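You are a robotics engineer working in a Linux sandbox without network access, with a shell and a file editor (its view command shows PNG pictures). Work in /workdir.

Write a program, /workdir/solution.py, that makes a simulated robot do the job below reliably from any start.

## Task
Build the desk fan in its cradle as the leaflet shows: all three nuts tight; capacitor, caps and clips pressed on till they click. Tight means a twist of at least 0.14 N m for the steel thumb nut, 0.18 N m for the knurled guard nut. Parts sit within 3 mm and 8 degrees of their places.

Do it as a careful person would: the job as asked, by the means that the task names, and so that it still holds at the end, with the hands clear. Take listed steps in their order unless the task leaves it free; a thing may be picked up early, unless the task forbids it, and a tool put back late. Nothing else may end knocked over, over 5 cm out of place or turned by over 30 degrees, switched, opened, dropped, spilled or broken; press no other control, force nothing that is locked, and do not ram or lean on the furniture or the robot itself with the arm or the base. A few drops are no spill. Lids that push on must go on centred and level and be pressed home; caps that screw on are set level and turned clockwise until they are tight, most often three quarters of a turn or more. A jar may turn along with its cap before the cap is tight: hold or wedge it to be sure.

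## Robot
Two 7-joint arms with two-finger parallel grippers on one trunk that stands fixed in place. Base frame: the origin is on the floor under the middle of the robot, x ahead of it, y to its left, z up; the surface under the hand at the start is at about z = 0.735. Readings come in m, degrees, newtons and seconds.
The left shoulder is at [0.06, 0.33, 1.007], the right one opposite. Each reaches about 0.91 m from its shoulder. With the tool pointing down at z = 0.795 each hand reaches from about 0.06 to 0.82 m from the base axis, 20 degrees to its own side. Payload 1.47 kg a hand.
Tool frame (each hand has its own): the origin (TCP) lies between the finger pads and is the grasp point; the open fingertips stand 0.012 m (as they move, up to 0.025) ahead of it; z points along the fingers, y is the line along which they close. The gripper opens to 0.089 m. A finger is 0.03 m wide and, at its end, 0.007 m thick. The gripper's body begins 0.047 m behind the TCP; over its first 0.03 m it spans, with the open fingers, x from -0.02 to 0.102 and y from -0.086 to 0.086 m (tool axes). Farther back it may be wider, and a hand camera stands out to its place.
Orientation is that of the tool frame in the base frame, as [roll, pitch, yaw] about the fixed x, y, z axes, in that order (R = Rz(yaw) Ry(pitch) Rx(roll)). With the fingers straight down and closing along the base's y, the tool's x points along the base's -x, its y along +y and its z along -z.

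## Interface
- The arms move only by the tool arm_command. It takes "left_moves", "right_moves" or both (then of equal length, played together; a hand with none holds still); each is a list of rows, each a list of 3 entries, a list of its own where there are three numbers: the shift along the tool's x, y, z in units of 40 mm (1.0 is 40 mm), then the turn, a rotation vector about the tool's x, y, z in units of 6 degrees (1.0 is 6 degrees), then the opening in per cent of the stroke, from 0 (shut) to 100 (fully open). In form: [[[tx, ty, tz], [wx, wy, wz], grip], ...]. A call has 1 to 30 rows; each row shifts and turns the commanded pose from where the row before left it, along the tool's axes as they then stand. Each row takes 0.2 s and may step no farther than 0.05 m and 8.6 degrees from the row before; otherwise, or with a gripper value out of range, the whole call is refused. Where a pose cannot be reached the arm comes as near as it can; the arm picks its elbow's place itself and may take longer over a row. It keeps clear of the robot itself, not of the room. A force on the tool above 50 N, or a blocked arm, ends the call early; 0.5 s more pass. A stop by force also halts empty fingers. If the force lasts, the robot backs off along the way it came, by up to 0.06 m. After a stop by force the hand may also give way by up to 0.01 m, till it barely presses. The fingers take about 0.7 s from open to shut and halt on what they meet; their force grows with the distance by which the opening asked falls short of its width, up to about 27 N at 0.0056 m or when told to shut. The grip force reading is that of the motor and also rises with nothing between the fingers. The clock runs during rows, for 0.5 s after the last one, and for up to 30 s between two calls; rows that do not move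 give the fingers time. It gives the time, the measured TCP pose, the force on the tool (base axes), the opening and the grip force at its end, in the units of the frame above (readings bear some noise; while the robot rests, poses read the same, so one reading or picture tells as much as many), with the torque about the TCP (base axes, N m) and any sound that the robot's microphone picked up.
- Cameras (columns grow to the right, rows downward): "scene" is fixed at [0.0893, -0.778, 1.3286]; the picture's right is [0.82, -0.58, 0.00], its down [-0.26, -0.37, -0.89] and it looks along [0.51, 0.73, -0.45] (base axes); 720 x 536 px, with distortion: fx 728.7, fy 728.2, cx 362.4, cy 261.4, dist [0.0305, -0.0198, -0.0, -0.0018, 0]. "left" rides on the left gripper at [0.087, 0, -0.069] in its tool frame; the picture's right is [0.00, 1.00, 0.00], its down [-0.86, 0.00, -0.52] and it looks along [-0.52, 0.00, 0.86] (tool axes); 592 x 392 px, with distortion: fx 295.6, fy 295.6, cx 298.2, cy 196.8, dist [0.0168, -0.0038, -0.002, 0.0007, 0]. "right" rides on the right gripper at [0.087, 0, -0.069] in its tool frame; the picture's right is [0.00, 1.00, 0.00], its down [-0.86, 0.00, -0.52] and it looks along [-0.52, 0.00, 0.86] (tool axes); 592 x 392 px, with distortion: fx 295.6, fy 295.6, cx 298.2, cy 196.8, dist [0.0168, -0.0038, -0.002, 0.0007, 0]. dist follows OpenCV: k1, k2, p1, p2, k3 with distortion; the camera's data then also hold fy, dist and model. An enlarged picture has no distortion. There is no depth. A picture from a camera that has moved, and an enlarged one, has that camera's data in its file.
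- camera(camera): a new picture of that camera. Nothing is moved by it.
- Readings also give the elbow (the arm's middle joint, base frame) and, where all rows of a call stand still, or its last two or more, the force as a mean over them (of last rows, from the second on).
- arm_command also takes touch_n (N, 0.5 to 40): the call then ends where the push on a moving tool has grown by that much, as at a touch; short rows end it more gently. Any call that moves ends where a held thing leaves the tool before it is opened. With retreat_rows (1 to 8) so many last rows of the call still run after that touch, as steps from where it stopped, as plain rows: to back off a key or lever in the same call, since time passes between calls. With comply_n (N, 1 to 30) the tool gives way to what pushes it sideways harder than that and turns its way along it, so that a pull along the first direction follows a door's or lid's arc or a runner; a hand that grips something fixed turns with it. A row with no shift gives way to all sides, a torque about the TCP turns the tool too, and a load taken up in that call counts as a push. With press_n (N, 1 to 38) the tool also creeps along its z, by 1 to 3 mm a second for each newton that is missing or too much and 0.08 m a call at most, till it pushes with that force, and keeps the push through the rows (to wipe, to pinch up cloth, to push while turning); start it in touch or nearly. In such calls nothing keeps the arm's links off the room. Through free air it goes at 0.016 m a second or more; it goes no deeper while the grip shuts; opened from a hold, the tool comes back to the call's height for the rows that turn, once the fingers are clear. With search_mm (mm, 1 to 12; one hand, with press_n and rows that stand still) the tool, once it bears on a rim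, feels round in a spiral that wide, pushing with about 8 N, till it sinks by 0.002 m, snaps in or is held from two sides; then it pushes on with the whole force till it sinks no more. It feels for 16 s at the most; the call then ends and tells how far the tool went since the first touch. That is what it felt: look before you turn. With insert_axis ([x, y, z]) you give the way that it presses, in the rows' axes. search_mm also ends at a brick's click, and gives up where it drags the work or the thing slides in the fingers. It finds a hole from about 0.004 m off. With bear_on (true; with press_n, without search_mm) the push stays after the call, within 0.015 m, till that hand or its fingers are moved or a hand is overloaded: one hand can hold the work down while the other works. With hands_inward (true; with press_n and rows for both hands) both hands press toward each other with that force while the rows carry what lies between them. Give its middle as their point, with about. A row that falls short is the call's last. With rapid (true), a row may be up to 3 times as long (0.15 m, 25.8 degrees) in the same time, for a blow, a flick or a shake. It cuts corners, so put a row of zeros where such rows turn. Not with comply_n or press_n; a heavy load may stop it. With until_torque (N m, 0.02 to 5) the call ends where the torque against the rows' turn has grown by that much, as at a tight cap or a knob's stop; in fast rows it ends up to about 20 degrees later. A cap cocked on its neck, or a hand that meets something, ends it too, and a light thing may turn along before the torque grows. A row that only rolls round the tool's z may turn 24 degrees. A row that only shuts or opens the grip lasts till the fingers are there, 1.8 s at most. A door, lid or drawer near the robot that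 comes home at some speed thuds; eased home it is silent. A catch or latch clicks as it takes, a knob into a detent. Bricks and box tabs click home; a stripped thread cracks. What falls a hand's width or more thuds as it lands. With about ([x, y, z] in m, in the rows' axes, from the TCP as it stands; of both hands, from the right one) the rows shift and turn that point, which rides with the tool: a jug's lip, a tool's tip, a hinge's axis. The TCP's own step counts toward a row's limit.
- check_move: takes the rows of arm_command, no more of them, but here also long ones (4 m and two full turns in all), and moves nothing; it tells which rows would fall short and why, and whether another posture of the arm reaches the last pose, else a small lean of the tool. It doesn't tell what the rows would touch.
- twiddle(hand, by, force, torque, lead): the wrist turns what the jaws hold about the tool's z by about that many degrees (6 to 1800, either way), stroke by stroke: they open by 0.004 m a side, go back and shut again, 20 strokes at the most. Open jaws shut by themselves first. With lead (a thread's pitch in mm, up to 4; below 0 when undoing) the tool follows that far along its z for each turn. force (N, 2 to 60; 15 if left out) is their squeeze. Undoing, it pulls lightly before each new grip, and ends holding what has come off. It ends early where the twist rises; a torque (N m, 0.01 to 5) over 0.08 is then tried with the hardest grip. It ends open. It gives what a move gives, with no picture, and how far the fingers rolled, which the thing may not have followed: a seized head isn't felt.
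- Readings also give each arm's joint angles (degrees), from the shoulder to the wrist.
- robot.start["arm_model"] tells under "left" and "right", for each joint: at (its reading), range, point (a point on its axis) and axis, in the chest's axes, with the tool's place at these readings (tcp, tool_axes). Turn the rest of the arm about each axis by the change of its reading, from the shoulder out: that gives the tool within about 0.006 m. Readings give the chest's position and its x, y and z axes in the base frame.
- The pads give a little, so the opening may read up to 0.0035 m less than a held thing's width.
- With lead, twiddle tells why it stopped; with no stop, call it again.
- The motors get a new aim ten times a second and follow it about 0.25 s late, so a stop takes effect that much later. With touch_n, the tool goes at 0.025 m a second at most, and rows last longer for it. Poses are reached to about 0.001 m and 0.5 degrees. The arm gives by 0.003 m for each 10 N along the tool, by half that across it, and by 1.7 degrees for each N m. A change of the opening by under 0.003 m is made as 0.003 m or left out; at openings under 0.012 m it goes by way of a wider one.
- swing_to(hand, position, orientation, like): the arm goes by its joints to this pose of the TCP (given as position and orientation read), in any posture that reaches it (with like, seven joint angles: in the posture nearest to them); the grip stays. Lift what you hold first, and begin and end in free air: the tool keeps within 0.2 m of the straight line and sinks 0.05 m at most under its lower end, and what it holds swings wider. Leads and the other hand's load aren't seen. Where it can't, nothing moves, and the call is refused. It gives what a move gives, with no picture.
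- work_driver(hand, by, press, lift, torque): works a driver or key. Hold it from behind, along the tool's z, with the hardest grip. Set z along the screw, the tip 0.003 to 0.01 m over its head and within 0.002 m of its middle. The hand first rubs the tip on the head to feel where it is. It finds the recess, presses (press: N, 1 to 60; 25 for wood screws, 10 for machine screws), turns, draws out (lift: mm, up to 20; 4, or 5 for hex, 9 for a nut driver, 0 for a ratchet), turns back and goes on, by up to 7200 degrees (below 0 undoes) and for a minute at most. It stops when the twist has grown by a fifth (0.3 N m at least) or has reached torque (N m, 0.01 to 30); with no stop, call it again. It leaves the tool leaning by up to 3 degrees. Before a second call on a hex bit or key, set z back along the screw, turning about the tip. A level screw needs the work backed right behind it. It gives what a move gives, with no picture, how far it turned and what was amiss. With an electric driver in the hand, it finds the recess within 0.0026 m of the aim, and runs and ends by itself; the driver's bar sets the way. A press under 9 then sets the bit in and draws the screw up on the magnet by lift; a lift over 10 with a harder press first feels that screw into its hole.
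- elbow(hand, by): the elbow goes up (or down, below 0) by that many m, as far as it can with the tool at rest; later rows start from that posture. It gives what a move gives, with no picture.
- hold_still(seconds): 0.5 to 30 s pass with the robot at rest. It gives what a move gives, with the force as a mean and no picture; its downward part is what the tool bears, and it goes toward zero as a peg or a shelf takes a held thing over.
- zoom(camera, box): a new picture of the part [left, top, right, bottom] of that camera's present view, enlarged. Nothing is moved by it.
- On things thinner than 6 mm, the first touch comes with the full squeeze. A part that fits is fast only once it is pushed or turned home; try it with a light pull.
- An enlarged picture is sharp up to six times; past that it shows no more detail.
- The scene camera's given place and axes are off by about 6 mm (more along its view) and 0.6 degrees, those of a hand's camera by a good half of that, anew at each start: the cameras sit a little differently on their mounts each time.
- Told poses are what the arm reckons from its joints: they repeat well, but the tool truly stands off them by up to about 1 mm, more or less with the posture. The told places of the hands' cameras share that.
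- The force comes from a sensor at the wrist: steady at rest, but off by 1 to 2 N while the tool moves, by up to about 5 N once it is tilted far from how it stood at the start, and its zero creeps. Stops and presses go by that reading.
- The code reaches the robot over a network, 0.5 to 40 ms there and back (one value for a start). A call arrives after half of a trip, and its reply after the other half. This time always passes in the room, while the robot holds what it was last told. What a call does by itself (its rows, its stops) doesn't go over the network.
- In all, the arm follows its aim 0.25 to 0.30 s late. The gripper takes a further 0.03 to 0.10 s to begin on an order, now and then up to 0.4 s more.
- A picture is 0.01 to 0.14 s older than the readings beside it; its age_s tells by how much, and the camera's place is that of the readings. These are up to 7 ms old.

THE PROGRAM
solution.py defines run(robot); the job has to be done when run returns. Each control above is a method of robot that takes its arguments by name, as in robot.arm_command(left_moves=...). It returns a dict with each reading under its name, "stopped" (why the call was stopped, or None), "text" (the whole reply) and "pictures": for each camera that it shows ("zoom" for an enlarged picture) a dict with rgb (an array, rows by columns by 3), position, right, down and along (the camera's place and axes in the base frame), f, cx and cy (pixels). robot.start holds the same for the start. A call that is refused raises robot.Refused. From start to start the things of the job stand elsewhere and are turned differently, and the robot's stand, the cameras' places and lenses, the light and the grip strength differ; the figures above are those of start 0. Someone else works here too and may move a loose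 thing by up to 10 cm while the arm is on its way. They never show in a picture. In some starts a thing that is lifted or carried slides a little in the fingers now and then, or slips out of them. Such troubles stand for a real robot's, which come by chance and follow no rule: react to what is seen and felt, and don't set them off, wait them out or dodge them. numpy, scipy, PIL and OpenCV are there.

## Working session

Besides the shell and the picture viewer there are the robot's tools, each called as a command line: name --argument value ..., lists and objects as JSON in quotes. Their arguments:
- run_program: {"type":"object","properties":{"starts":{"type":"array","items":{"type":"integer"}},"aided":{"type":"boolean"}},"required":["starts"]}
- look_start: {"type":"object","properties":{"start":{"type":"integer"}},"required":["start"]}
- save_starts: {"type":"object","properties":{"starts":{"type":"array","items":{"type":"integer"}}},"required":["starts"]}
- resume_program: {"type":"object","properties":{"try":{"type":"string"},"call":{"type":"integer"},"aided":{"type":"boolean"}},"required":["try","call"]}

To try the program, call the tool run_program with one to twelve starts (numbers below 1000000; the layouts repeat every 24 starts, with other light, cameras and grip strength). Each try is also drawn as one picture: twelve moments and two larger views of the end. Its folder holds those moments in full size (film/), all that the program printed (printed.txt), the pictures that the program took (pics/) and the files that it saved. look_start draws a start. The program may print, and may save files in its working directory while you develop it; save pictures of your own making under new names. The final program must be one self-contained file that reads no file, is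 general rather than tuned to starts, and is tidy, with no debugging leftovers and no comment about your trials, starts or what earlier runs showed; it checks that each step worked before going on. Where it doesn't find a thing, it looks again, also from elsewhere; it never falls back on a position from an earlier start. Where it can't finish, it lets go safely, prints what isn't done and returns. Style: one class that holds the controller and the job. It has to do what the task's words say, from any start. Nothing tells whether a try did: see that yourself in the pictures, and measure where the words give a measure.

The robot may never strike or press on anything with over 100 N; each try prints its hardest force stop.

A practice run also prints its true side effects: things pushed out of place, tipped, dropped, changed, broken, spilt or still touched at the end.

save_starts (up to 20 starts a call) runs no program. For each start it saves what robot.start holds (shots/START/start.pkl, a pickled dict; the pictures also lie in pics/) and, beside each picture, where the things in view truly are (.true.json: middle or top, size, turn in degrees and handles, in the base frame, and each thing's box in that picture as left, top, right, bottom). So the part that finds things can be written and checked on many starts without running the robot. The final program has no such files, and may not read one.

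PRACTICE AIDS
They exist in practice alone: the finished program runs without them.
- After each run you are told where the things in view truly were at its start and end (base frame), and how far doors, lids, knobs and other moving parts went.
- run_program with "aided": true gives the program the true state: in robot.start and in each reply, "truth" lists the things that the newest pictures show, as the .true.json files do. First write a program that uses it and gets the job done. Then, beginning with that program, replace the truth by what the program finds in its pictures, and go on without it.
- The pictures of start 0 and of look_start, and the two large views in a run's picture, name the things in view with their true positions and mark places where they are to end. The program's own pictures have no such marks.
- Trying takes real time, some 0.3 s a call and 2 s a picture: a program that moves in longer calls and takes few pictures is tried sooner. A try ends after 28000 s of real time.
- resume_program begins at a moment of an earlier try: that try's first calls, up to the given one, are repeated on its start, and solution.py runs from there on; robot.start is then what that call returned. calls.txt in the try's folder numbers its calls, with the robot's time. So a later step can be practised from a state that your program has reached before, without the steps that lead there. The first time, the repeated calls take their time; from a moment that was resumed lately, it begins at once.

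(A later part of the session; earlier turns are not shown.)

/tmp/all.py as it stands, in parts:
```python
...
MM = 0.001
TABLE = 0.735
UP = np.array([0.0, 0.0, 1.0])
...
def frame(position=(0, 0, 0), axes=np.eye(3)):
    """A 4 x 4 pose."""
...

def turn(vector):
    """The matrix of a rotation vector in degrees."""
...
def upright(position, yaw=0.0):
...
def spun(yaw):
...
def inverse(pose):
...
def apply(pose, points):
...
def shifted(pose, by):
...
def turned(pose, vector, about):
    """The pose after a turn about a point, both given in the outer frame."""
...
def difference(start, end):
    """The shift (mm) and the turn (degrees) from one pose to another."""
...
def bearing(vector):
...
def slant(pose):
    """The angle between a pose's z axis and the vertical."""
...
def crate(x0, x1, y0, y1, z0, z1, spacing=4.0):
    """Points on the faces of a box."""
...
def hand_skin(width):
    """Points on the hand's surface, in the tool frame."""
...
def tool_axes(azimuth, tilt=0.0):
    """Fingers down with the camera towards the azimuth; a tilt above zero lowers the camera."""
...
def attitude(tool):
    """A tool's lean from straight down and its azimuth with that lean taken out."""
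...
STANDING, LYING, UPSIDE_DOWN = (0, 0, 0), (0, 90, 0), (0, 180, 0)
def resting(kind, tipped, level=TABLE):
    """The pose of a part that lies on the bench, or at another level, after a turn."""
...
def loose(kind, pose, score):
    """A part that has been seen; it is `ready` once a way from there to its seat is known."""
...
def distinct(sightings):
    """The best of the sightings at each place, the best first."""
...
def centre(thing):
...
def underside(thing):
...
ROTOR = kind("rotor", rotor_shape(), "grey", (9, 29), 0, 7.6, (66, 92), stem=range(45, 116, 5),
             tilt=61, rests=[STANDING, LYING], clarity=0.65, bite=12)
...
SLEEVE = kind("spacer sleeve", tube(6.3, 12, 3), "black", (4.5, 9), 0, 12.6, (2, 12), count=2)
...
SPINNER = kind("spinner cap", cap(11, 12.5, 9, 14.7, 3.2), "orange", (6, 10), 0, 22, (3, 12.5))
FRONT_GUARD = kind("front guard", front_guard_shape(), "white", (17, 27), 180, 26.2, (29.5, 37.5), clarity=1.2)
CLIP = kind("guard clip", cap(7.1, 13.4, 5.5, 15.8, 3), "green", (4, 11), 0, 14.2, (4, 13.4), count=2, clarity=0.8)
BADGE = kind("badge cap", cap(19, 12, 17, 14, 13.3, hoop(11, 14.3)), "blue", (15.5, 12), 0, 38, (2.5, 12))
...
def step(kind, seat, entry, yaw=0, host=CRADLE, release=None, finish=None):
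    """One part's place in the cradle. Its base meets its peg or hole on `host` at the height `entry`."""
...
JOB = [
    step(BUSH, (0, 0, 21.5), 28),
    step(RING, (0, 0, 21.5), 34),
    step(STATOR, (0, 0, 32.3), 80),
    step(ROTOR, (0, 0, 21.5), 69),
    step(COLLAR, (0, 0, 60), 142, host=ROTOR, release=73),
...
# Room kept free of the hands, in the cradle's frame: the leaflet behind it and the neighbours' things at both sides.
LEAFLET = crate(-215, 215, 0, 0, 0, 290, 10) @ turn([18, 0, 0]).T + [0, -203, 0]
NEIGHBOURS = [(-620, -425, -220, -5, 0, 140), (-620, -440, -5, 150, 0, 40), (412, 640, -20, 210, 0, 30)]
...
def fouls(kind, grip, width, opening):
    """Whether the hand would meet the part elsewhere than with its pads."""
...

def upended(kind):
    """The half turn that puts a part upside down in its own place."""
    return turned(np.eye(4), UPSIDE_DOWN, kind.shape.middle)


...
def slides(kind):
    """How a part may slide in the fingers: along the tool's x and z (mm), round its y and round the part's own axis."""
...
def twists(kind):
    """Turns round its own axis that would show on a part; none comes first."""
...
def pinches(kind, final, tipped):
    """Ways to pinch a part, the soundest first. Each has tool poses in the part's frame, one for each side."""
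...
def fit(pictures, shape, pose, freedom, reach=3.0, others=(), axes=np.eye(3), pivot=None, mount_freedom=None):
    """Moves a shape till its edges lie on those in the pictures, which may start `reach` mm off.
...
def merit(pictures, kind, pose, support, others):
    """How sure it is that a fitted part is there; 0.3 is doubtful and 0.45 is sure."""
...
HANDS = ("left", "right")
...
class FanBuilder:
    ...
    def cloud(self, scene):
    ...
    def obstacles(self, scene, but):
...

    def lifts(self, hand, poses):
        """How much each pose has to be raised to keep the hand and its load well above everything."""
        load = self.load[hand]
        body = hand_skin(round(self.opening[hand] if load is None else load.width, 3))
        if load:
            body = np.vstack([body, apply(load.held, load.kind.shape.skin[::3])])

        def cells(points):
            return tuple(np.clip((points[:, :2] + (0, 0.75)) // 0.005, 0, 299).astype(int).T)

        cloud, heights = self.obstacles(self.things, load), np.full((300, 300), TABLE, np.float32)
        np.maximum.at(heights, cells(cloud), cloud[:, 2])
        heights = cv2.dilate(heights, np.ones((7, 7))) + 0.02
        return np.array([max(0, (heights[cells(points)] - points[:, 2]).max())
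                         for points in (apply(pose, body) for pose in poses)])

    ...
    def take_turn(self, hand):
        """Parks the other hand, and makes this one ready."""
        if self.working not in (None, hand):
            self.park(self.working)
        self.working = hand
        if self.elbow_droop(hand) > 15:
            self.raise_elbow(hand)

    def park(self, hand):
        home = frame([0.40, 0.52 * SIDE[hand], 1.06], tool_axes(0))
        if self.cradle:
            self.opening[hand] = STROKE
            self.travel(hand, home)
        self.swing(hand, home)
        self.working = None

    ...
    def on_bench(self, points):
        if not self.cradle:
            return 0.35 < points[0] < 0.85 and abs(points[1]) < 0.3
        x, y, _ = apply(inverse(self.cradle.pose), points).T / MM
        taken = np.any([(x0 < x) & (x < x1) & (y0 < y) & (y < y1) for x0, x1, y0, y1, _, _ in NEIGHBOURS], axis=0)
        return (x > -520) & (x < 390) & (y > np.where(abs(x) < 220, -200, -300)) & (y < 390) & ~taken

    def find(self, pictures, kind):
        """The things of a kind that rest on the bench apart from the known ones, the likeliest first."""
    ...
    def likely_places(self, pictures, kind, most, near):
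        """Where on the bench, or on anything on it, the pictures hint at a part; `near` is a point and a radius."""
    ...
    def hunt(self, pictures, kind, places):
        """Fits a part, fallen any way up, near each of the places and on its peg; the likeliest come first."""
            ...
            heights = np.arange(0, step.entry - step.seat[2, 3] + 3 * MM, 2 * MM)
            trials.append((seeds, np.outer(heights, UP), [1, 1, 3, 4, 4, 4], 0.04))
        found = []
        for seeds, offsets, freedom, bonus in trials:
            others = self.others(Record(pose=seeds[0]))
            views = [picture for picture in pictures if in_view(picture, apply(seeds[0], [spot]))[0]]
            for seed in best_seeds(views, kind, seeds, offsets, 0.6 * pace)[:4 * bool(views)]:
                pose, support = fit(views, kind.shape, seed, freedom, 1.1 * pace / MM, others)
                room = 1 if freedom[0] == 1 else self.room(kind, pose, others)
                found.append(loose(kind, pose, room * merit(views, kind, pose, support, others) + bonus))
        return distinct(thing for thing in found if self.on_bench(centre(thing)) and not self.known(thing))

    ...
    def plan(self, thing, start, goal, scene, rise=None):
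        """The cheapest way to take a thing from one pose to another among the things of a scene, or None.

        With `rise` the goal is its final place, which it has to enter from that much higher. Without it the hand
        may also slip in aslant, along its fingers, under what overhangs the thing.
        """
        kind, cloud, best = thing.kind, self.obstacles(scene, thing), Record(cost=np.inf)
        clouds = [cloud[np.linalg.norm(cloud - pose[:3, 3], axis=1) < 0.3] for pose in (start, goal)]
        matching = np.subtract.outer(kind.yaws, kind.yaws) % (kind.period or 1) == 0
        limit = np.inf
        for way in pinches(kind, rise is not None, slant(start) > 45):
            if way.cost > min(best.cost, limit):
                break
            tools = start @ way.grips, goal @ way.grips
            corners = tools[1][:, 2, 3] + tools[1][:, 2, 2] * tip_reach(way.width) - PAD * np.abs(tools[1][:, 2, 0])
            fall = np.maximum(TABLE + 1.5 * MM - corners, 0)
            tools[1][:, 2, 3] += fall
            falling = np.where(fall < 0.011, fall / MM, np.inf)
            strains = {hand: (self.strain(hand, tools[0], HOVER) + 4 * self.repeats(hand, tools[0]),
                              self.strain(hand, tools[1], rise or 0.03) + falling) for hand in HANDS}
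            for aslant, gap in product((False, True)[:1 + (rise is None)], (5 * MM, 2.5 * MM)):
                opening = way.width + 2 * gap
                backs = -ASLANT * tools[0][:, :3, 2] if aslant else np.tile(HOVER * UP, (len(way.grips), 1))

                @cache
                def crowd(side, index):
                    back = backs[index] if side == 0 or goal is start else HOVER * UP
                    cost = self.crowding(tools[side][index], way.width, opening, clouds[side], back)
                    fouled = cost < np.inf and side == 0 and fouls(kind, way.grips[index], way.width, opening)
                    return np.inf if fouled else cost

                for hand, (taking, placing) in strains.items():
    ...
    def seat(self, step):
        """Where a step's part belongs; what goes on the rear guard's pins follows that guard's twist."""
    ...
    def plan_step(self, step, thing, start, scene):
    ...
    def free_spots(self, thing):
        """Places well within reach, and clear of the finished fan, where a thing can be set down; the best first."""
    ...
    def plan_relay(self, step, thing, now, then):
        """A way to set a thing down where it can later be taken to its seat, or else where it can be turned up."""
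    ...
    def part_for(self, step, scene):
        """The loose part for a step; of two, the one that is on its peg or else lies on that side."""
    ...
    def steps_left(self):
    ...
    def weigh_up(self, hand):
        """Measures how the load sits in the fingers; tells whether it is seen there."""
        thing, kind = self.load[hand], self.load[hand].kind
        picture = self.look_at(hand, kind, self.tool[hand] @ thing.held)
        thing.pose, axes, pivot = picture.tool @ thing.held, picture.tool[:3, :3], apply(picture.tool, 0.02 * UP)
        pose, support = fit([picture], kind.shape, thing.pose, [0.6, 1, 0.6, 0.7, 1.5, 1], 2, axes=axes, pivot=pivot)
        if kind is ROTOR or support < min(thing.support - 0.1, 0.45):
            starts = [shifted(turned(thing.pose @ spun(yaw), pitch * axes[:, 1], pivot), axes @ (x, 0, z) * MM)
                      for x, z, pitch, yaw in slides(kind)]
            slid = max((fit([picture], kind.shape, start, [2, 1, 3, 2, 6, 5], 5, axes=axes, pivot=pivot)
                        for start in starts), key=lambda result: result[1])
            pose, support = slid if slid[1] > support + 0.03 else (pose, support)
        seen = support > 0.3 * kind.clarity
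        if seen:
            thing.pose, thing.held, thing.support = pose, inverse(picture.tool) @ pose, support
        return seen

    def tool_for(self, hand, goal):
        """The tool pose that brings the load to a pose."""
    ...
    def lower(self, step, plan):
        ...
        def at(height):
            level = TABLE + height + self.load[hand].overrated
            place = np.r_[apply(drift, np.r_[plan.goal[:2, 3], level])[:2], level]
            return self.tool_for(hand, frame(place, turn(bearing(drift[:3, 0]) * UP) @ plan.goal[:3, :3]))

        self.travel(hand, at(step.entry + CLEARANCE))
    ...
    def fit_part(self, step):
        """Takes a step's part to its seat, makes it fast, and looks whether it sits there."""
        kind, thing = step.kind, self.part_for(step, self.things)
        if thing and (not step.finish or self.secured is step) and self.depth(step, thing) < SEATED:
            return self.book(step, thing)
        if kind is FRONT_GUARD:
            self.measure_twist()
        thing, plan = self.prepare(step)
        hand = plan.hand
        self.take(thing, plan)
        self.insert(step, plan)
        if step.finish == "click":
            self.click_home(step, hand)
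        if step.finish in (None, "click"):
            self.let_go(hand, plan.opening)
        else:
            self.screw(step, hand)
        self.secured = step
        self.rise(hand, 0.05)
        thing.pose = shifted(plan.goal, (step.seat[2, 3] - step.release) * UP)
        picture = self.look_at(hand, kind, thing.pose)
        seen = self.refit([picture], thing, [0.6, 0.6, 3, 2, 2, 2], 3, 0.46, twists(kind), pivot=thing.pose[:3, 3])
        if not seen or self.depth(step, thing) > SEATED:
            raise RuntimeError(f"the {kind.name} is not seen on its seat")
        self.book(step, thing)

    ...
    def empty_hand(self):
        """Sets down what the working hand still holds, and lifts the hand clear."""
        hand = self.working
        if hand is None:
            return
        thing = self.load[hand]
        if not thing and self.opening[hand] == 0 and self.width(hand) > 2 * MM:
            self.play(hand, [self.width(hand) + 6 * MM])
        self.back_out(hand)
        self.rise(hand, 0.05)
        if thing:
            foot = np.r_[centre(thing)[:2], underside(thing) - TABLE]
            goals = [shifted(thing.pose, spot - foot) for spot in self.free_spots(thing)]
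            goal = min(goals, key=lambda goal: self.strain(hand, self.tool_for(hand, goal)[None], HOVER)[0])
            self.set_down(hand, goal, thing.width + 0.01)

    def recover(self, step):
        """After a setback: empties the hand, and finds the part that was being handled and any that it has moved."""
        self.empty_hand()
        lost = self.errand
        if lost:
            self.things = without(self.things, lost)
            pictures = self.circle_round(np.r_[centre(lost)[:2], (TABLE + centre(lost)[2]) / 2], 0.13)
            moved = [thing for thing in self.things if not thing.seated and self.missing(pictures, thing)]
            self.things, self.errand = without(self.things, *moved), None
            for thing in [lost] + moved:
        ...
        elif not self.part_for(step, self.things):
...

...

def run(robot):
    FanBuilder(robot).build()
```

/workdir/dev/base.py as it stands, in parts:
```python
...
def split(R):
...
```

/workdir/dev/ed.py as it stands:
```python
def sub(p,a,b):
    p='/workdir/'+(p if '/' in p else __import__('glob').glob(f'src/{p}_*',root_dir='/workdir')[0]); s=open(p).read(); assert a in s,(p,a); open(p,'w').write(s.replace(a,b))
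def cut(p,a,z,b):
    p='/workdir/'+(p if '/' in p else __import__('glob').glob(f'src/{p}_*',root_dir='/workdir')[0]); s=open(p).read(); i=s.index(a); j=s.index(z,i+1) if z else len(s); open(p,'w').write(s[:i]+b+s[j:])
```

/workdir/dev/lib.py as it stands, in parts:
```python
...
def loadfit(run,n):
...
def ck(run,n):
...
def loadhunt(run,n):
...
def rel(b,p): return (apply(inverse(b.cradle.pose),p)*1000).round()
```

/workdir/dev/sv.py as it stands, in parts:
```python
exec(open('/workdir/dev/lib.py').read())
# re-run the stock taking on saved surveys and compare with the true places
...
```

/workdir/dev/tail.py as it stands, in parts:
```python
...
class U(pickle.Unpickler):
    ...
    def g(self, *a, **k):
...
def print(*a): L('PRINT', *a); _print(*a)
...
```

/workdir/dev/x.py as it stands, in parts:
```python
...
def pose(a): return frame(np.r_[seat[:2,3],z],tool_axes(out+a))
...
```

View /tmp/m.png

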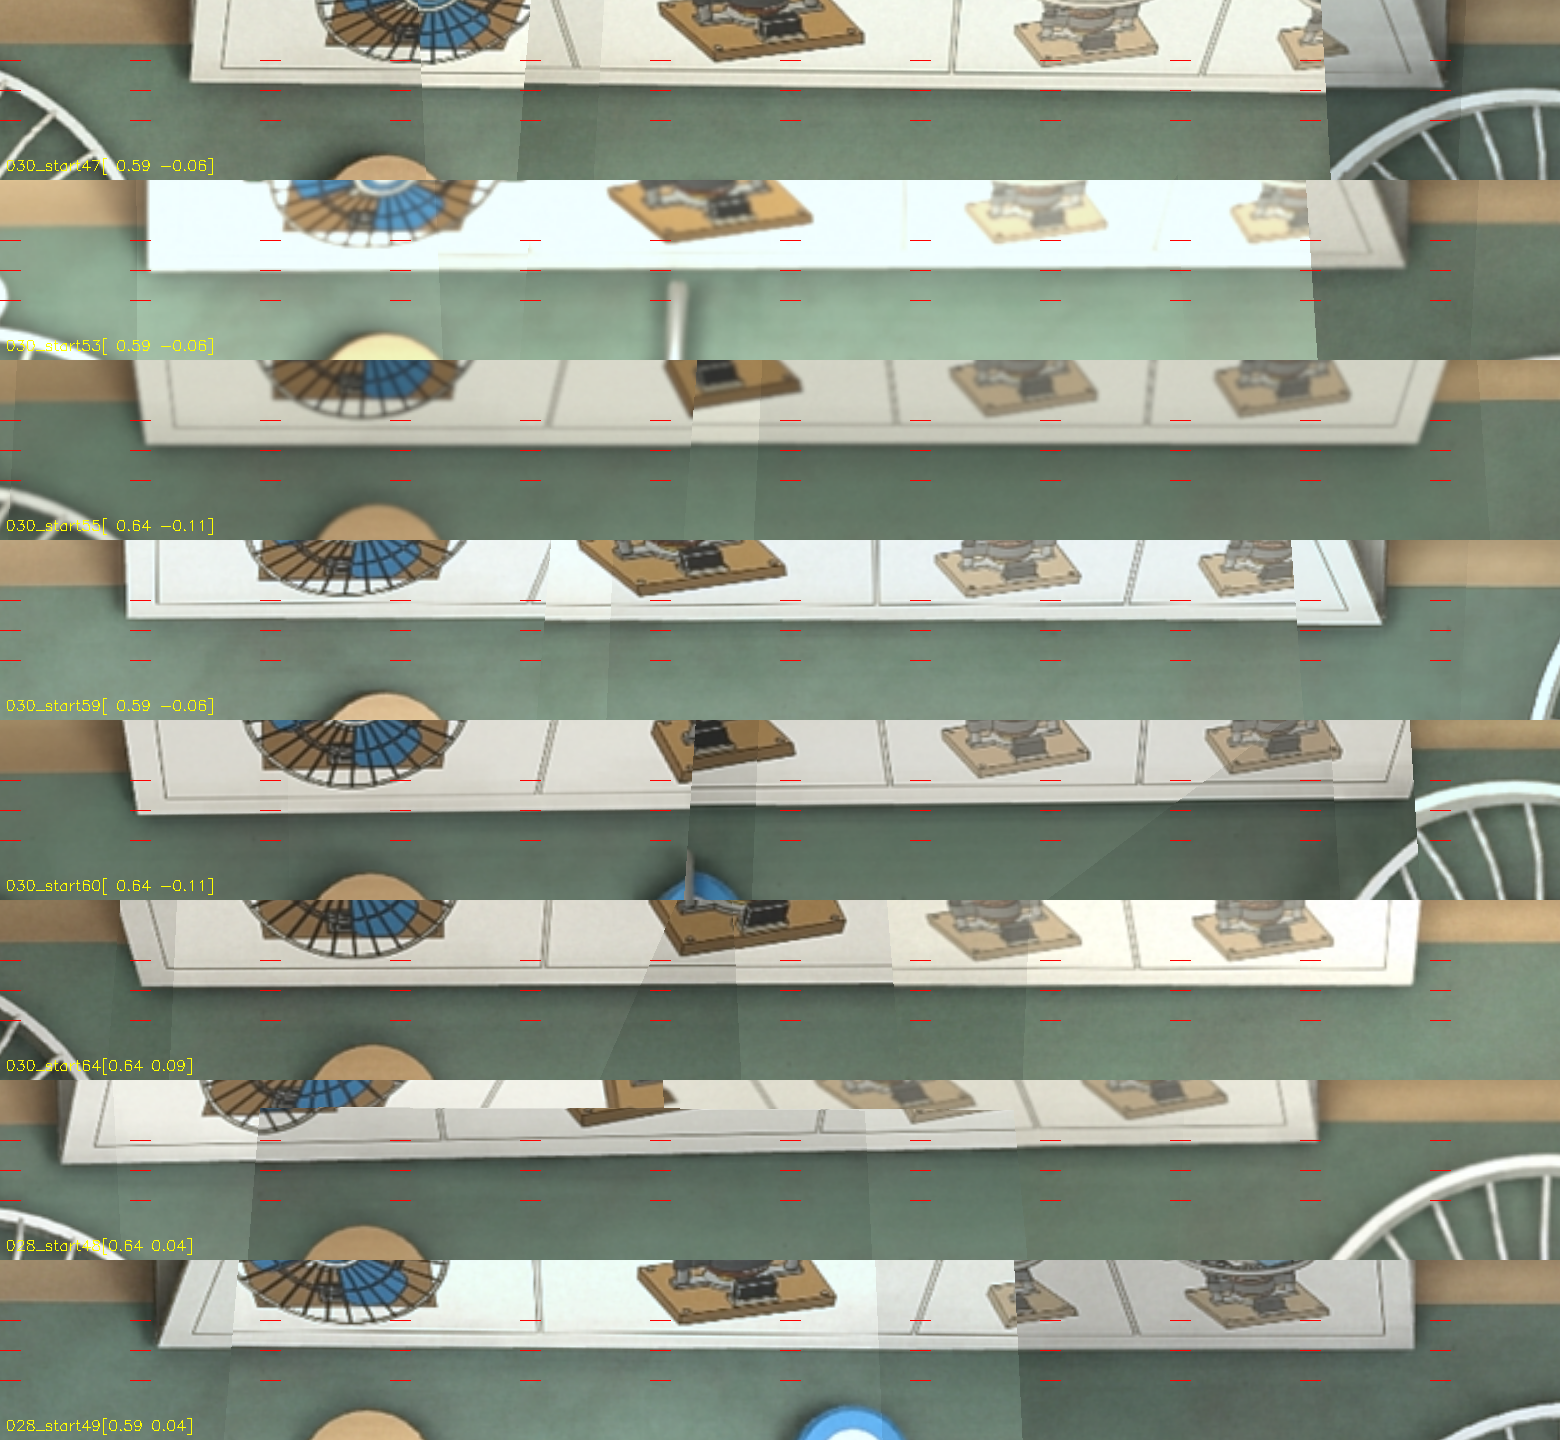

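```bash
cd /workdir && cp -r src /tmp/src_030 && python3 - <<'E'
exec(open('dev/ed.py').read())
sub('d','LEAFLET = crate(-215, 215, 0, 0, 0, 290, 10) @ turn([18, 0, 0]).T + [0, -203, 0]','LEAFLET = crate(-235, 225, 0, 0, 0, 290, 10) @ turn([18, 0, 0]).T + [0, -208, 0]')
sub('g','(y > np.where(abs(x) < 220, -200, -300))','(y > np.where(abs(x) < 210, -213, -300))')
E
grep -n "hunt\|PRINT\|RETR" runs/030_start47/log.txt | head -30
cat > /tmp/t47.py <<'E'
exec(open('/workdir/dev/lib.py').read())
for n in (1,5,9,12):
    d=loadhunt('030_start47',n); b=d.b; t0=time.time()
    near=(centre(b.cradle),1.0)
    places=b.likely_places(d.pics,d.kind,6,near)
    G=distinct(b.find(d.pics,d.kind)+b.hunt(d.pics,d.kind,places))
    print(n,len(d.pics),[rel(b,p) for p in places],[(rel(b,centre(g)),round(g.score,2),round(slant(g.pose))) for g in G[:4]],round(time.time()-t0),flush=True)
th=loose(SLEEVE,upright(apply(b.cradle.pose,(-.045,-.202,0))),.5); b.things.append(th); b.way_out=None
st=b.steps_left()[0]
for y in (-202,-205,-208):
  for rest in (STANDING,LYING):
   for yaw in (0,90)[:1+(rest==LYING)]:
    th.pose=b.cradle.pose@upright((-.045,y*MM,-TABLE),yaw)@resting(SLEEVE,rest); th.pose=shifted(th.pose,(apply(b.cradle.pose,(-.045,y*MM,0))-centre(th))*(1,1,0))
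    t0=time.time(); p=b.plan_step(st,th,th.pose,b.things); q=b.plan_relay(st,th,b.things,b.things)
    print(y,rest,yaw,p and (p.hand,p.way.tilt,p.way.offset,round(p.cost,1)),q and (q.hand,q.way.tilt,q.way.offset,round(q.cost,1)),round(time.time()-t0),flush=True)
E
OMP_NUM_THREADS=1 python3 /tmp/t47.py
```

```text
65:PRINT Setback: the capacitor is not between the fingers.
74:  hunt1 capacitor 5 40s 0.59 [236.  94.   9.] s90; 0.18 [261. 185.   7.] s90; 0.17 [69. 73. 13.] s0
85:  hunt2 capacitor 5 13s 0.49 [236.  94.   9.] s90
86:  RETRIEVE capacitor (array([236.,  94.,   9.]), 90, 0.49) TRUE {}
245:PRINT Setback: the stator has slipped out of the fingers.
254:  hunt3 stator 5 20s 0.48 [-111.   83.   19.] s0; 0.15 [ 2.  0. 60.] s5; -0.02 [-44.  36.  14.] s22
263:  hunt4 stator 5 29s 0.56 [-111.   83.   19.] s0
264:  RETRIEVE stator (array([-111.,   83.,   19.]), 0, 0.56) TRUE {}
398:PRINT Setback: the spacer sleeve has slipped out of the fingers.
411:  hunt5 spacer sleeve 5 8s 0.25 [-50.   0.  67.] s7; 0.20 [-65. -44.  22.] s90; 0.19 [-74.  42.  21.] s77
420:  hunt6 spacer sleeve 5 3s -0.06 [390.  83.  -2.] s76
426:  hunt7 spacer sleeve 5 4s -0.07 [390.  98.  -2.] s75
438:  hunt8 spacer sleeve 5 3s 0.27 [-40.  -8.  32.] s59; 0.16 [-50.  -1.  68.] s4; 0.10 [-37.   3.  22.] s90
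459:  hunt9 spacer sleeve 16 3s 0.32 [269. 177.   9.] s106; 0.25 [-424. -131.    7.] s61; 0.24 [-48.  -1.  69.] s2
471:  hunt10 spacer sleeve 5 4s 0.15 [272. 174.  16.] s52
482:  hunt11 spacer sleeve 5 3s 0.15 [-425. -113.    6.] s90; 0.13 [-425. -116.   19.] s88
503:  hunt12 spacer sleeve 16 4s 0.29 [ 229. -253.    6.] s90; 0.27 [-403.  148.    5.] s100; 0.26 [-402. -217.    6.] s90
513:  hunt13 spacer sleeve 3 2s 0.20 [ 229. -266.    6.] s90; 0.16 [ 227. -261.   18.] s85
524:  hunt14 spacer sleeve 5 3s 0.11 [-403.  150.    6.] s90
530:  hunt15 spacer sleeve 3 2s 0.15 [-404. -214.    6.] s90
531:  RETRIEVE spacer sleeve None TRUE {}
532:PRINT Setback: the spacer sleeve was not found.
554:  hunt16 spacer sleeve 16 4s 0.33 [387.  72.  21.] s88; 0.29 [388.  82.   6.] s90; 0.26 [-423. -109.    8.] s63
566:  hunt17 spacer sleeve 5 4s -0.08 [390.  59.  -2.] s72
575:  hunt18 spacer sleeve 5 3s -0.07 [390.  60.  -2.] s72
586:  hunt19 spacer sleeve 5 4s 0.14 [-425. -118.    6.] s90
607:  hunt20 spacer sleeve 16 2s 0.30 [ 227. -255.    9.] s61; 0.30 [-403.  148.    6.] s100; 0.25 [-402. -218.    6.] s90
617:  hunt21 spacer sleeve 3 2s 0.23 [ 229. -266.    6.] s90; 0.16 [ 227. -259.   20.] s84
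628:  hunt22 spacer sleeve 5 5s 0.12 [-405.  149.    6.] s90
634:  hunt23 spacer sleeve 3 3s 0.15 [-404. -215.    6.] s90
1 5 [array([234.,  93.,   5.]), array([389.,  56.,  19.]), array([389.,   2.,  19.]), array([389.,  29.,  19.]), array([389., 111.,  19.]), array([389.,  84.,  19.])] [(array([236.,  94.,   9.]), np.float64(0.59), 90)] 30
5 5 [array([ -43., -204.,    8.]), array([-358., -159.,   32.]), array([-358., -174.,   29.]), array([-349., -150.,   35.]), array([-370., -120.,   29.]), array([-361., -126.,   32.])] [(array([ -43., -203.,    7.]), np.float64(0.54), 0), (array([-354., -125.,   30.]), np.float64(0.33), 27), (array([-366., -128.,   25.]), np.float64(0.32), 27), (array([-357., -147.,    6.]), np.float64(0.32), 90)] 7
9 16 [array([ -43., -204.,    5.]), array([-424., -126.,    5.]), array([272., 177.,  17.]), array([-424., -114.,    8.]), array([-424., -138.,    5.]), array([-406.,  150.,    5.])] [(array([ -44., -204.,    6.]), np.float64(0.52), 0), (array([269., 177.,   9.]), np.float64(0.32), 106), (array([-423., -121.,    6.]), np.float64(0.24), 64), (array([-48.,  -1.,  69.]), np.float64(0.23), 2)] 11
12 16 [array([ -43., -204.,    8.]), array([-400., -219.,    5.]), array([-424., -138.,    8.]), array([-403.,  147.,    5.]), array([269., 177.,  11.]), array([ 230., -258.,    5.])] [(array([ -43., -203.,    6.]), np.float64(0.51), 0), (array([ 229., -253.,    6.]), np.float64(0.29), 90), (array([-403.,  148.,    5.]), np.float64(0.27), 100), (array([-402., -217.,    6.]), np.float64(0.26), 90)] 11
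-202 (0, 0, 0) 0 ('right', 12, 8, np.float64(8.9)) ('right', 12, 8, np.float64(8.3)) 2
-202 (0, 90, 0) 0 None ('right', 0, 8, np.float64(10.2)) 5
-202 (0, 90, 0) 90 None None 1
-205 (0, 0, 0) 0 None ('right', 12, 12, np.float64(9.7)) 2
-205 (0, 90, 0) 0 None None 1
-205 (0, 90, 0) 90 None None 1
-208 (0, 0, 0) 0 None ('right', 12, 12, np.float64(11.2)) 2
-208 (0, 90, 0) 0 None None 1
-208 (0, 90, 0) 90 None None 1
```

```bash
cd /workdir && sed -i 's/.T + \[0, -208, 0\]/.T + [0, -209, 0]/' src/d_parts.py && awk '/STEP 18/{f=1} f' runs/030_start53/log.txt | cut -c1-230 | head -70
```

```text
STEP 18 badge cap clock 1457.90 real 2159
 take badge cap [ 612.5 -169.7  742. ] ('right', 8.3, 24, -4, 2.5, 'open', 48, 'az', -60, -45)
    #740 arm_c r 8  t 1461.20 [ 616.5 -175.5  911.6] F [0.0, 0.5, 0.6] T -0.02 az -60 j3 -10 w 68.40 0.00  
    #741 arm_c r 7 {'touch_n': 10} t 1465.40 [ 616.4 -176.7  819.7] F [0.0, 0.6, 1.1] T 0.00 az -60 j3 -9 w 68.40 0.10  
  fit125 take badge cap sup 0.55 col 1.00 d [-1.9  0.2  0.5] [0. 0. 0.] at [-113.2  -20.3    0.4] slant 0.00
    #743 arm_c r 4 {'touch_n': 10} t 1467.50 [ 614.9 -176.4  783.8] F [-0.1, 0.4, 0.7] T -0.02 az -60 j3 -8 w 48.40 0.10  
    #744 arm_c r 4 {'touch_n': 6} t 1468.80 [ 614.8 -175.4  765.2] F [0.1, 0.8, 0.7] T 0.01 az -60 j3 -8 w 48.40 0.00  
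  fit126 take badge cap sup 0.57 col 0.75 d [0.5 0.3 0.4] [0. 0. 0.] at [-112.9  -20.8    0.8] slant 0.00
    #746 arm_c r 1  t 1470.50 [ 614.8 -175.4  765.4] F [-0.1, 0.7, 0.8] T -0.01 az -60 j3 -8 w 38.00 27.50  
    #747 arm_c r 4  t 1471.80 [ 614.6 -176.7  785.2] F [-0.2, 0.7, 0.7] T -0.03 az -60 j3 -8 w 38.00 27.90  
  fit127 weigh_up badge cap sup 0.59 col 0.79 d [-0.2  0.3 -0.1] [ 0.1 -0.1 -0.1] at [-114.3  -20.3   21. ] slant 0.24
    #749 arm_c r 15  t 1475.40 [594.4 -61.9 948.7] F [0.3, 0.4, 0.9] T 0.00 az -45 j3 -4 w 38.00 27.70  
    #750 arm_c r 1 {'touch_n': 10} t 1476.20 [594.9 -62.1 944. ] F [0.1, 0.7, 1.2] T 0.00 az -45 j3 -4 w 38.00 28.00  
  fit128 weigh_up badge cap sup 0.16 col 0.62 d [-0.5 -0.1 -1. ] [ 0.  -2.7 -0. ] at [ -0.1   0.6 180.5] slant 2.58
  SLID badge cap True 0.38 [-2.6 -0.4 -6.   1.  17.1 -4.7] 2s
  fit129 sight front guard sup 0.25 col 0.36 d [ 0.2 -0.3  1.5] [ 0.   0.  -0.7] at [ -0.3  -0.2 126.8] slant 0.00
    #753 arm_c r 4  t 1479.20 [600.8 -67.6 936.2] F [1.2, -0.9, 8.3] T -0.03 az -51 j3 0 w 38.00 28.10  
    #754 arm_c r 4 {'touch_n': 5} t 1480.40 [600.9 -67.4 936.5] F [0.2, 0.4, 1.9] T -0.03 az -51 j3 0 w 38.00 28.20 stopped in row 4 (right hand): TOUCH 
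    #755 arm_c r 2 {'press_n': 8, 'search_mm': 3} t 1491.80 [597.5 -61.1 924.1] F [-0.4, 0.2, 2.7] T -0.05 az -51 j3 2 w 38.00 27.30 stopped in row 2 (right hand): SANK {'the right tool went since the first touch': [-0.0025, 0.006
    #756 arm_c r 3  t 1492.90 [598.3 -61.2 932.9] F [-0.3, 0.2, 0.9] T -0.04 az -51 j3 2 w 38.00 27.90  
    #757 arm_c r 2  t 1493.80 [601.1 -67.4 947.8] F [0.0, 0.7, 1.2] T 0.00 az -51 j3 2 w 38.00 27.40  
    #758 arm_c r 1 {'touch_n': 10} t 1495.00 [600.  -65.9 934. ] F [0.1, 0.9, 3.1] T -0.06 az -51 j3 2 w 38.00 27.60  
  fit130 weigh_up badge cap sup 0.22 col 0.62 d [0.3 0.  0.3] [ 0.   0.6 -0. ] at [  0.5   1.  179.4] slant 2.10
  SLID badge cap True 0.48 [ 7.1  0.5  1.6 -0.2 23.7  3.3] 2s
  fit131 sight front guard sup 0.24 col 0.72 d [ 0.1  0.4 -0.3] [ 0. -0. -0.] at [  0.4  -0.1 125. ] slant 0.00
    #761 arm_c r 4  t 1498.10 [602.4 -70.9 929. ] F [0.0, 0.4, 1.2] T 0.00 az -49 j3 13 w 38.00 28.10  
    #762 arm_c r 4 {'touch_n': 5} t 1499.50 [603.7 -70.8 923.7] F [-0.4, 0.6, 1.4] T -0.04 az -48 j3 22 w 38.00 27.60  
    #763 arm_c r 5 {'touch_n': 6} t 1501.20 [603.  -70.1 915. ] F [-1.1, 0.5, 2.3] T -0.06 az -47 j3 20 w 38.00 27.90 stopped in row 5 (right hand): TOUCH 
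    #764 arm_c r 2 {'press_n': 8, 'search_mm': 3} t 1518.30 [600.6 -69.3 914.8] F [-0.5, -2.3, 9.4] T -0.03 az -46 j3 20 w 38.00 28.20  {'the right tool went since the first touch': [-0.0024, 0.0008, -0.0001]}
    #765 arm_c r 4  t 1519.70 [600.2 -67.8 929.1] F [-0.5, 0.3, 1.4] T -0.08 az -46 j3 21 w 38.00 28.10  
    #766 arm_c r 2  t 1520.60 [603.3 -69.  937.8] F [0.0, 0.5, 1.2] T 0.01 az -46 j3 21 w 38.00 28.20  
    #767 arm_c r 1 {'touch_n': 10} t 1521.50 [602.9 -69.2 929.5] F [-0.3, 0.4, 1.5] T -0.05 az -46 j3 20 w 38.00 27.70  
    #768 arm_c r 2  t 1522.50 [587.4 -71.8 977.7] F [-0.1, 0.2, 1.1] T -0.05 az -46 j3 21 w 38.00 27.90  
    #769 swing r 0  t 1523.70 [589.  -72.5 982.1] F [-0.4, 0.6, 1.5] T -0.04 az -48 j3 0 w 38.00 27.80  
    #770 arm_c r 4 {'touch_n': 10} t 1526.30 [603.5 -70.6 933.7] F [0.0, 0.4, 1.3] T -0.01 az -48 j3 2 w 38.00 28.30  
  fit132 weigh_up badge cap sup 0.55 col 0.54 d [ 0.2 -0.1  0.1] [-0.1  1.2  0.3] at [ -0.5  -0.1 178.3] slant 1.01
  fit133 sight front guard sup 0.41 col 0.76 d [-0.2 -0.8  2.4] [0. 0. 0.] at [ -0.8   0.2 127.7] slant 0.00
    #773 arm_c r 1  t 1527.20 [604.3 -71.6 931.5] F [-0.2, 0.0, 1.3] T -0.07 az -47 j3 2 w 38.00 28.30  
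    #774 arm_c r 4 {'touch_n': 5} t 1528.50 [603.9 -71.7 924.2] F [-0.4, 0.5, 1.3] T -0.04 az -47 j3 2 w 38.00 28.20  
    #775 arm_c r 5 {'touch_n': 6} t 1529.80 [603.6 -71.7 922.2] F [-0.5, 0.7, 1.1] T -0.03 az -47 j3 2 w 38.00 27.60 stopped in row 4 (right hand): TOUCH 
    #776 arm_c r 2 {'press_n': 8, 'search_mm': 3} t 1532.90 [603.4 -71.  914.7] F [-0.4, 0.8, 2.6] T -0.04 az -46 j3 2 w 38.00 27.80 stopped in row 2 (right hand): SANK {'the right tool went since the first touch': [-0.0002, 0.000
    #777 arm_c r 4  t 1534.20 [603.7 -71.3 934. ] F [-0.6, 0.2, 1.6] T -0.10 az -46 j3 3 w 38.00 27.60  
PRINT Setback: the badge cap would not go home.
    #778 arm_c r 5  t 1535.90 [602.2 -71.5 983.4] F [-0.3, 0.2, 1.2] T -0.06 az -46 j3 8 w 38.00 27.90  
    #779 arm_c r 18  t 1540.10 [383.3  24.3 963.3] F [-0.4, 0.3, 0.8] T -0.06 az -45 j3 10 w 38.00 27.80  
    #780 arm_c r 13 {'touch_n': 10} t 1546.20 [383.7  26.5 836.3] F [-0.6, 0.7, 2.2] T -0.03 az -44 j3 8 w 38.00 28.00 stopped in row 10 (right hand): TOUCH 
PRINT Setback: the right hand did not get where it was sent.
    #781 arm_c r 5  t 1547.80 [383.4  25.  885.1] F [-0.4, 0.0, 1.3] T -0.09 az -46 j3 8 w 38.00 28.10  
    #782 arm_c r 10  t 1550.40 [403.4  64.5 964.7] F [-0.5, 0.5, 1.6] T -0.05 az -45 j3 10 w 38.00 28.40  
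    #783 arm_c r 14 {'touch_n': 10} t 1555.60 [403.6  65.6 857.6] F [0.4, 0.8, 3.2] T 0.01 az -45 j3 10 w 38.00 27.40 stopped in row 9 (right hand): TOUCH 
PRINT Setback: the right hand did not get where it was sent.
    #784 arm_c r 5  t 1557.20 [402.4  64.4 906.5] F [0.0, 0.1, 1.4] T -0.05 az -45 j3 11 w 38.00 27.20  
    #785 arm_c r 10  t 1559.80 [423.1  83.4 968. ] F [-0.2, 0.1, 1.0] T -0.07 az -44 j3 12 w 38.00 27.90  
    #786 arm_c r 14 {'touch_n': 10} t 1564.80 [422.5  84.5 863.7] F [-0.1, 0.6, 1.0] T -0.02 az -45 j3 12 w 38.00 27.70 stopped in row 8 (right hand): TOUCH 
PRINT Setback: the right hand did not get where it was sent.
    #787 arm_c r 5  t 1566.40 [422.4  84.2 914.4] F [0.0, 0.7, 0.9] T 0.01 az -44 j3 12 w 38.00 26.90  
    #788 arm_c r 10  t 1569.00 [423.7  83.2 970.5] F [-0.4, 0.5, 0.7] T -0.05 az -44 j3 13 w 38.00 27.80  
    #789 arm_c r 14 {'touch_n': 10} t 1574.20 [423.8  85.3 864.3] F [0.4, 0.3, 1.7] T -0.02 az -44 j3 12 w 38.00 27.70 stopped in row 9 (right hand): TOUCH 
PRINT Setback: the right hand did not get where it was sent.
    #790 arm_c r 5  t 1575.70 [423.3  83.9 914.5] F [-0.2, 0.1, 1.1] T -0.06 az -44 j3 13 w 38.00 27.80  
    #791 arm_c r 10  t 1578.30 [423.9  83.4 971.5] F [-0.1, 0.4, 0.9] T -0.03 az -42 j3 14 w 38.00 27.50  
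    #792 arm_c r 14 {'touch_n': 10} t 1583.50 [423.2  85.4 865.8] F [-1.1, 2.8, 3.7] T 0.04 az -42 j3 13 w 38.00 27.90 stopped in row 8 (right hand): TOUCH 
PRINT Setback: the right hand did not get where it was sent.
    #793 arm_c r 5  t 1585.10 [423.5  83.4 915.8] F [-0.2, 0.7, 1.1] T -0.01 az -42 j3 14 w 38.00 27.20  
    #794 arm_c r 10  t 1587.70 [423.8  83.1 972.1] F [-0.4, 0.2, 1.3] T -0.09 az -41 j3 15 w 38.00 28.30  
    #795 arm_c r 14 {'touch_n': 10} t 1592.80 [423.6  84.4 866.7] F [-0.3, -0.5, -0.1] T -0.14 az -42 j3 14 w 38.00 27.70 stopped in row 8 (right hand): TOUCH 
PRINT Setback: the right hand did not get where it was sent.
    #796 arm_c r 5  t 1594.30 [423.7  83.  917.6] F [-0.3, 0.4, 1.4] T -0.05 az -41 j3 15 w 38.00 27.30  
    #797 arm_c r 10  t 1596.90 [423.8  82.6 973.9] F [0.0, 0.3, 1.1] T -0.04 az -40 j3 16 w 38.00 27.90  
    #798 arm_c r 14 {'touch_n': 10} t 1602.10 [422.5  84.7 868.2] F [-1.2, 1.4, 2.0] T -0.05 az -40 j3 15 w 38.00 27.80 stopped in row 8 (right hand): TOUCH 
```

```bash
cd /workdir && grep -H "SLID" runs/02[4-9]_*/log.txt runs/030_*/log.txt | sed 's/runs.//;s/.log.txt://' | cut -c1-120
```

```text
028_start48  SLID capacitor True 0.70 [-2.   0.1  5.8  0.1  4.5 -0.5] 2s
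028_start49  SLID rotor True 0.46 [ 2.4  0.   0.5 -0.2  3.8  0.3] 4s
028_start49  SLID propeller True 0.46 [ -3.1  -0.1  -0.9   0.1 -12.6  -0.2] 2s
028_start49  SLID front guard True 0.48 [ 0.1 -0.1  4.8 -0.  -0.2 -2.9] 4s
028_start58  SLID capacitor True 0.45 [ 1.6  0.1 -5.7  0.2 -6.   0.4] 2s
030_start47  SLID rotor True 0.47 [ 1.   0.4 -4.4 -0.4 -2.4 -0.1] 4s
030_start47  SLID rotor True 0.46 [-3.1  0.1 -0.4 -0.1 -2.1 -0. ] 4s
030_start51  SLID rotor True 0.59 [ 2.7  0.3 -2.7 -0.1  0.2 -0.2] 6s
030_start53  SLID rotor True 0.36 [ 0.1  0.1  3.1  0.   5.8 -0.1] 14s
030_start53  SLID capacitor True 0.62 [-2.5 -0.4  3.5  0.4  4.7 -0.3] 2s
030_start53  SLID badge cap True 0.38 [-2.6 -0.4 -6.   1.  17.1 -4.7] 2s
030_start53  SLID badge cap True 0.48 [ 7.1  0.5  1.6 -0.2 23.7  3.3] 2s
030_start55  SLID capacitor True 0.55 [ 0.8  0.   3.7  0.1  2.5 -0.2] 2s
030_start55  SLID rear guard True 0.60 [-4.4 -0.8  2.6  1.1 -0.1  2.3] 4s
030_start60  SLID rotor True 0.34 [-0.5  0.1  0.6  0.   3.6 -0. ] 4s
030_start60  SLID guard clip True 0.44 [ 2.5  0.1 -3.6  0.3 -1.9  0.8] 3s
030_start64  SLID capacitor True 0.59 [-5.1  1.3  4.4 -0.9 -7.   0.3] 2s
030_start64  SLID capacitor True 0.69 [-2.5 -0.   5.9  0.1  4.  -0.2] 2s
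```

```bash
cd /workdir && python3 - <<'E'
exec(open('dev/ed.py').read())
# (a) overhang
sub('d','''def upended(kind):''','''def overhung(kind, pose, cloud):
    """Whether something stands over a part on the bench or the board, so that it cannot be lifted straight up."""
    skin = apply(pose, kind.shape.skin)
    above = cloud[(cloud[:, 2] > skin[:, 2].max() + 0.01) & (skin[:, 2].min() < TABLE + 0.02)]
    return np.any(cKDTree(skin[:, :2]).query(above[:, :2], distance_upper_bound=3 * MM)[0] < 1)


def upended(kind):''')
sub('h','''        limit = np.inf
        for way in pinches(kind, rise is not None, slant(start) > 45):
            if way.cost > min(best.cost, limit):
                break
''','''        limit, covered = np.inf, overhung(kind, start, clouds[0])
        approaches = [False] * (not covered) + [True] * (rise is None)
        for way in pinches(kind, rise is not None, slant(start) > 45):
            if way.cost > min(best.cost, limit):
                break
''')
sub('h','product((False, True)[:1 + (rise is None)], (5 * MM, 2.5 * MM))','product(approaches, (5 * MM, 2.5 * MM))')
sub('h','''                    fouled = cost < np.inf and side == 0 and fouls(kind, way.grips[index], way.width, opening)
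                    return np.inf if fouled else cost
''','''                    if cost == np.inf or side == 1:
                        return cost
                    caught = aslant and overhung(kind, shifted(start, back * (1, 1, 0)), clouds[0])
                    return np.inf if caught or fouls(kind, way.grips[index], way.width, opening) else cost
''')
# (b) slides
cut('i','''        if kind is ROTOR or support < min(thing.support - 0.1, 0.45):''','''        seen = support > 0.3''','''        origin = thing.pose
        for again in (False, True):
            if support < min(thing.support - 0.1, 0.45) or (kind is ROTOR and not again):
                starts = [shifted(turned(origin @ spun(yaw), pitch * axes[:, 1], pivot), axes @ (x, 0, z) * MM)
                          for x, z, pitch, yaw in slides(kind)]
                slid = max((fit([picture], kind.shape, start, [2, 1, 3, 2, 6, 5], 5, axes=axes, pivot=pivot)
                            for start in starts), key=lambda result: result[1])
                if slid[1] < support + 0.03:
                    break
                origin, (pose, support) = slid[0], slid
''')
sub('i','''            return self.tool_for(hand, frame(place, turn(bearing(drift[:3, 0]) * UP) @ plan.goal[:3, :3]))
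''','''            tool = self.tool_for(hand, frame(place, turn(bearing(drift[:3, 0]) * UP) @ plan.goal[:3, :3]))
            if 180 - slant(tool) > abs(plan.way.tilt) + 16:
                raise RuntimeError(f"the {step.kind.name} has turned too far in the fingers")
            return tool
''')
# (c)
cut('i','''            foot = np.r_[centre(thing)[:2], underside(thing) - TABLE]''','''            goal = min(goals''','''            swing, azimuth = attitude(self.tool[hand])
            tool = self.tool[hand] if np.linalg.norm(swing) < 30 else frame(axes=tool_axes(azimuth))
            body, pose = apply(tool, self.body(hand)), tool @ thing.held
            foot = np.r_[apply(pose, thing.kind.shape.middle)[:2], body[:, 2].min() - TABLE]
            goals = [shifted(pose, spot - foot) for spot in self.free_spots(thing)]
''')
cut('f','''    def lifts(self, hand, poses):''','''        def cells''','''    def body(self, hand):
        """Points on a hand and its load, in the tool frame."""
        load = self.load[hand]
        if load is None:
            return hand_skin(round(self.opening[hand], 3))
        return np.vstack([hand_skin(round(load.width, 3)), apply(load.held, load.kind.shape.skin[::3])])

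    def lifts(self, hand, poses):
        """How much each pose has to be raised to keep the hand and its load well above everything."""
''')
sub('f','''        cloud, heights = self.obstacles(self.things, load), np.full((300, 300), TABLE, np.float32)
''','''        body, cloud = self.body(hand), self.obstacles(self.things, self.load[hand])
        heights = np.full((300, 300), TABLE, np.float32)
''')
cut('i','''        try:
            self.empty_hand()
            if self.working:''','''

def run(robot)''','''        for last_move in (self.empty_hand, self.withdraw):
            try:
                last_move()
            except self.setbacks as setback:
                print(f"Setback: {setback}.")
''')
sub('f','''        if self.working not in (None, hand):
            self.park(self.working)
''','''        if self.working != hand:
            self.withdraw()
''')
sub('f','''    def park(self, hand):''','''    def withdraw(self):
        if self.working:
            self.park(self.working)

    def park(self, hand):''')
sub('i','3, 0.46, twists(kind)','3, 0.44, twists(kind)')
sub('d','180, 26.2, (29.5, 37.5), clarity=1.2)','180, 26.2, (29.5, 37.5), clarity=1.1)')
sub('g','''                room = 1 if freedom[0] == 1 else self.room(kind, pose, others)
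                found.append(loose(kind, pose, room * merit(views, kind, pose, support, others) + bonus))
''','''                sunk = (pose - self.seat(step))[2, 3] < -4 * MM
                room = self.room(kind, pose, others) if freedom[0] > 1 else float(not sunk)
                found.append(loose(kind, pose, room * merit(views, kind, pose, support, others) + bonus))
''')
E
grep -h "fit_part" runs/02[6-9]_*/log.txt runs/030_*/log.txt | python3 -c "
import sys,re,collections
D=collections.defaultdict(list)
for l in sys.stdin:
    m=re.match(r'\s*fit\d+ fit_part (.*) sup (\S+) col (\S+) d.* at \[(.*)\] slant',l)
    if m: D[m[1]].append(float(m[4].split()[2]))
for k,v in D.items(): print(k,len(v),min(v),sorted(v)[len(v)//2],max(v))"
cat > /tmp/t53.py <<'E'
exec(open('/workdir/dev/lib.py').read())
for n in (128,130):
    d=loadfit('030_start53',n); b=ck('030_start53/',18); th=Record(kind=d.kind,pose=d.pose,held=inverse(d.pic.tool)@d.pose,support=.59)
    b.load={'right':th}; b.tool['right']=d.pic.tool; b.look_at=lambda *a:d.pic; h0=th.held; t0=time.time()
    print(b.weigh_up('right'),th.support,difference(h0,th.held),time.time()-t0)
b=ck('030_start53/',18); b.way_out=None; b.tried={h:[] for h in HANDS}
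for kind,n in ((BADGE,18),(CLIP,16),(SPINNER,14)):
  b=ck('030_start53/',n); st=JOB[n]; th=b.part_for(st,b.things)
  for xy in [(-113,-20),(-105,0),(-95,0),(100,30),(0,100),(0,85),(60,85),(-90,-50),(0,-95),(0,-105),(-70,-75),(85,-20)]:
    th.pose=b.cradle.pose@upright((xy[0]*MM,xy[1]*MM,0)); t0=time.time()
    if any(np.linalg.norm(centre(o)-centre(th))<o.kind.shape.radius+kind.shape.radius for o in b.things if o is not th and not o.seated): continue
    p=b.plan_step(st,th,th.pose,b.things); q=None if p else b.plan_relay(st,th,b.things,b.things)
    print(kind.name,xy,overhung(kind,th.pose,b.obstacles(b.things,th)),p and (p.hand,p.way.tilt,round(p.cost)),q and (q.hand,q.way.tilt,round(q.cost),(q.back*1000).round()),round(time.time()-t0),flush=True)
E
OMP_NUM_THREADS=1 python3 /tmp/t53.py
```

```text
bronze bush 24 20.8 21.8 22.7
oil wick ring 24 20.9 21.6 22.5
stator 24 32.1 33.4 33.8
rotor 24 20.1 21.1 22.9
thrust collar 24 57.8 60.5 62.2
spacer sleeve 47 58.4 61.2 62.4
end bell 23 72.6 73.2 74.0
thumb nut 44 76.8 78.4 79.1
capacitor 22 13.4 15.0 15.5
rear guard 22 96.2 98.0 98.7
guard nut 22 98.9 100.0 101.6
propeller 21 113.7 114.3 114.9
spinner cap 21 132.3 133.6 134.1
front guard 21 127.0 127.4 127.8
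guard clip 41 127.8 130.4 132.5
badge cap 18 154.8 155.5 156.0
True 0.41521380093359567 [-8.76  0.2  -0.65  1.03 17.68 -5.94] 2.257098913192749
True 0.4827148582868605 [ 7.12  0.54  1.57 -0.21 23.75  3.3 ] 1.05826735496521
badge cap (-113, -20) True None ('right', 36, 16, array([ 33., -33.,  65.])) 4
badge cap (-105, 0) True None ('right', 36, 17, array([ 12., -45.,  65.])) 6
badge cap (-95, 0) True None ('right', -60, 19, array([-18., -67.,  40.])) 7
badge cap (100, 30) True None ('left', 36, 17, array([-0., 47., 65.])) 6
badge cap (0, 100) True None ('right', 36, 17, array([-41.,  23.,  65.])) 6
badge cap (0, 85) True None ('right', 36, 18, array([-47.,  -0.,  65.])) 7
badge cap (60, 85) True None ('right', -48, 17, array([-59.,  -0.,  54.])) 7
badge cap (-90, -50) True None ('right', 36, 17, array([ 24., -41.,  65.])) 5
badge cap (0, -95) True None ('right', -60, 20, array([ 18., -67.,  40.])) 6
badge cap (0, -105) True None ('right', -60, 19, array([  0., -69.,  40.])) 5
badge cap (-70, -75) True None ('right', 24, 19, array([ 23., -23.,  73.])) 7
badge cap (85, -20) True None ('left', -60, 21, array([-0., 69., 40.])) 8
guard clip (100, 30) False None ('right', -60, 12, array([ 0.,  0., 55.])) 14
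guard clip (0, 85) True None ('right', 36, 18, array([-47.,  -0.,  65.])) 8
guard clip (60, 85) False None ('right', 24, 9, array([ 0.,  0., 55.])) 12
guard clip (-90, -50) False None ('right', -48, 19, array([-30., -52.,  54.])) 13
guard clip (0, -95) True None ('right', -60, 20, array([ 18., -67.,  40.])) 7
guard clip (0, -105) False None ('right', -48, 19, array([ 16., -57.,  54.])) 12
guard clip (-70, -75) False None ('right', 24, 7, array([ 0.,  0., 55.])) 9
guard clip (85, -20) True None ('left', -60, 19, array([-0., 69., 40.])) 7
spinner cap (100, 30) False None ('right', -60, 14, array([ 0.,  0., 55.])) 14
spinner cap (0, 85) True None ('left', -36, 17, array([-47.,  -0.,  65.])) 6
spinner cap (60, 85) False None ('left', -48, 9, array([ 0.,  0., 55.])) 14
spinner cap (-90, -50) False None ('right', -48, 20, array([-15., -57.,  54.])) 14
spinner cap (0, -95) True None ('right', -60, 19, array([ 18., -67.,  40.])) 6
spinner cap (0, -105) False None ('right', -48, 19, array([ 16., -57.,  54.])) 10
spinner cap (-70, -75) False None ('right', 24, 7, array([ 0.,  0., 55.])) 9
spinner cap (85, -20) True None ('left', -60, 18, array([-0., 69., 40.])) 7
```

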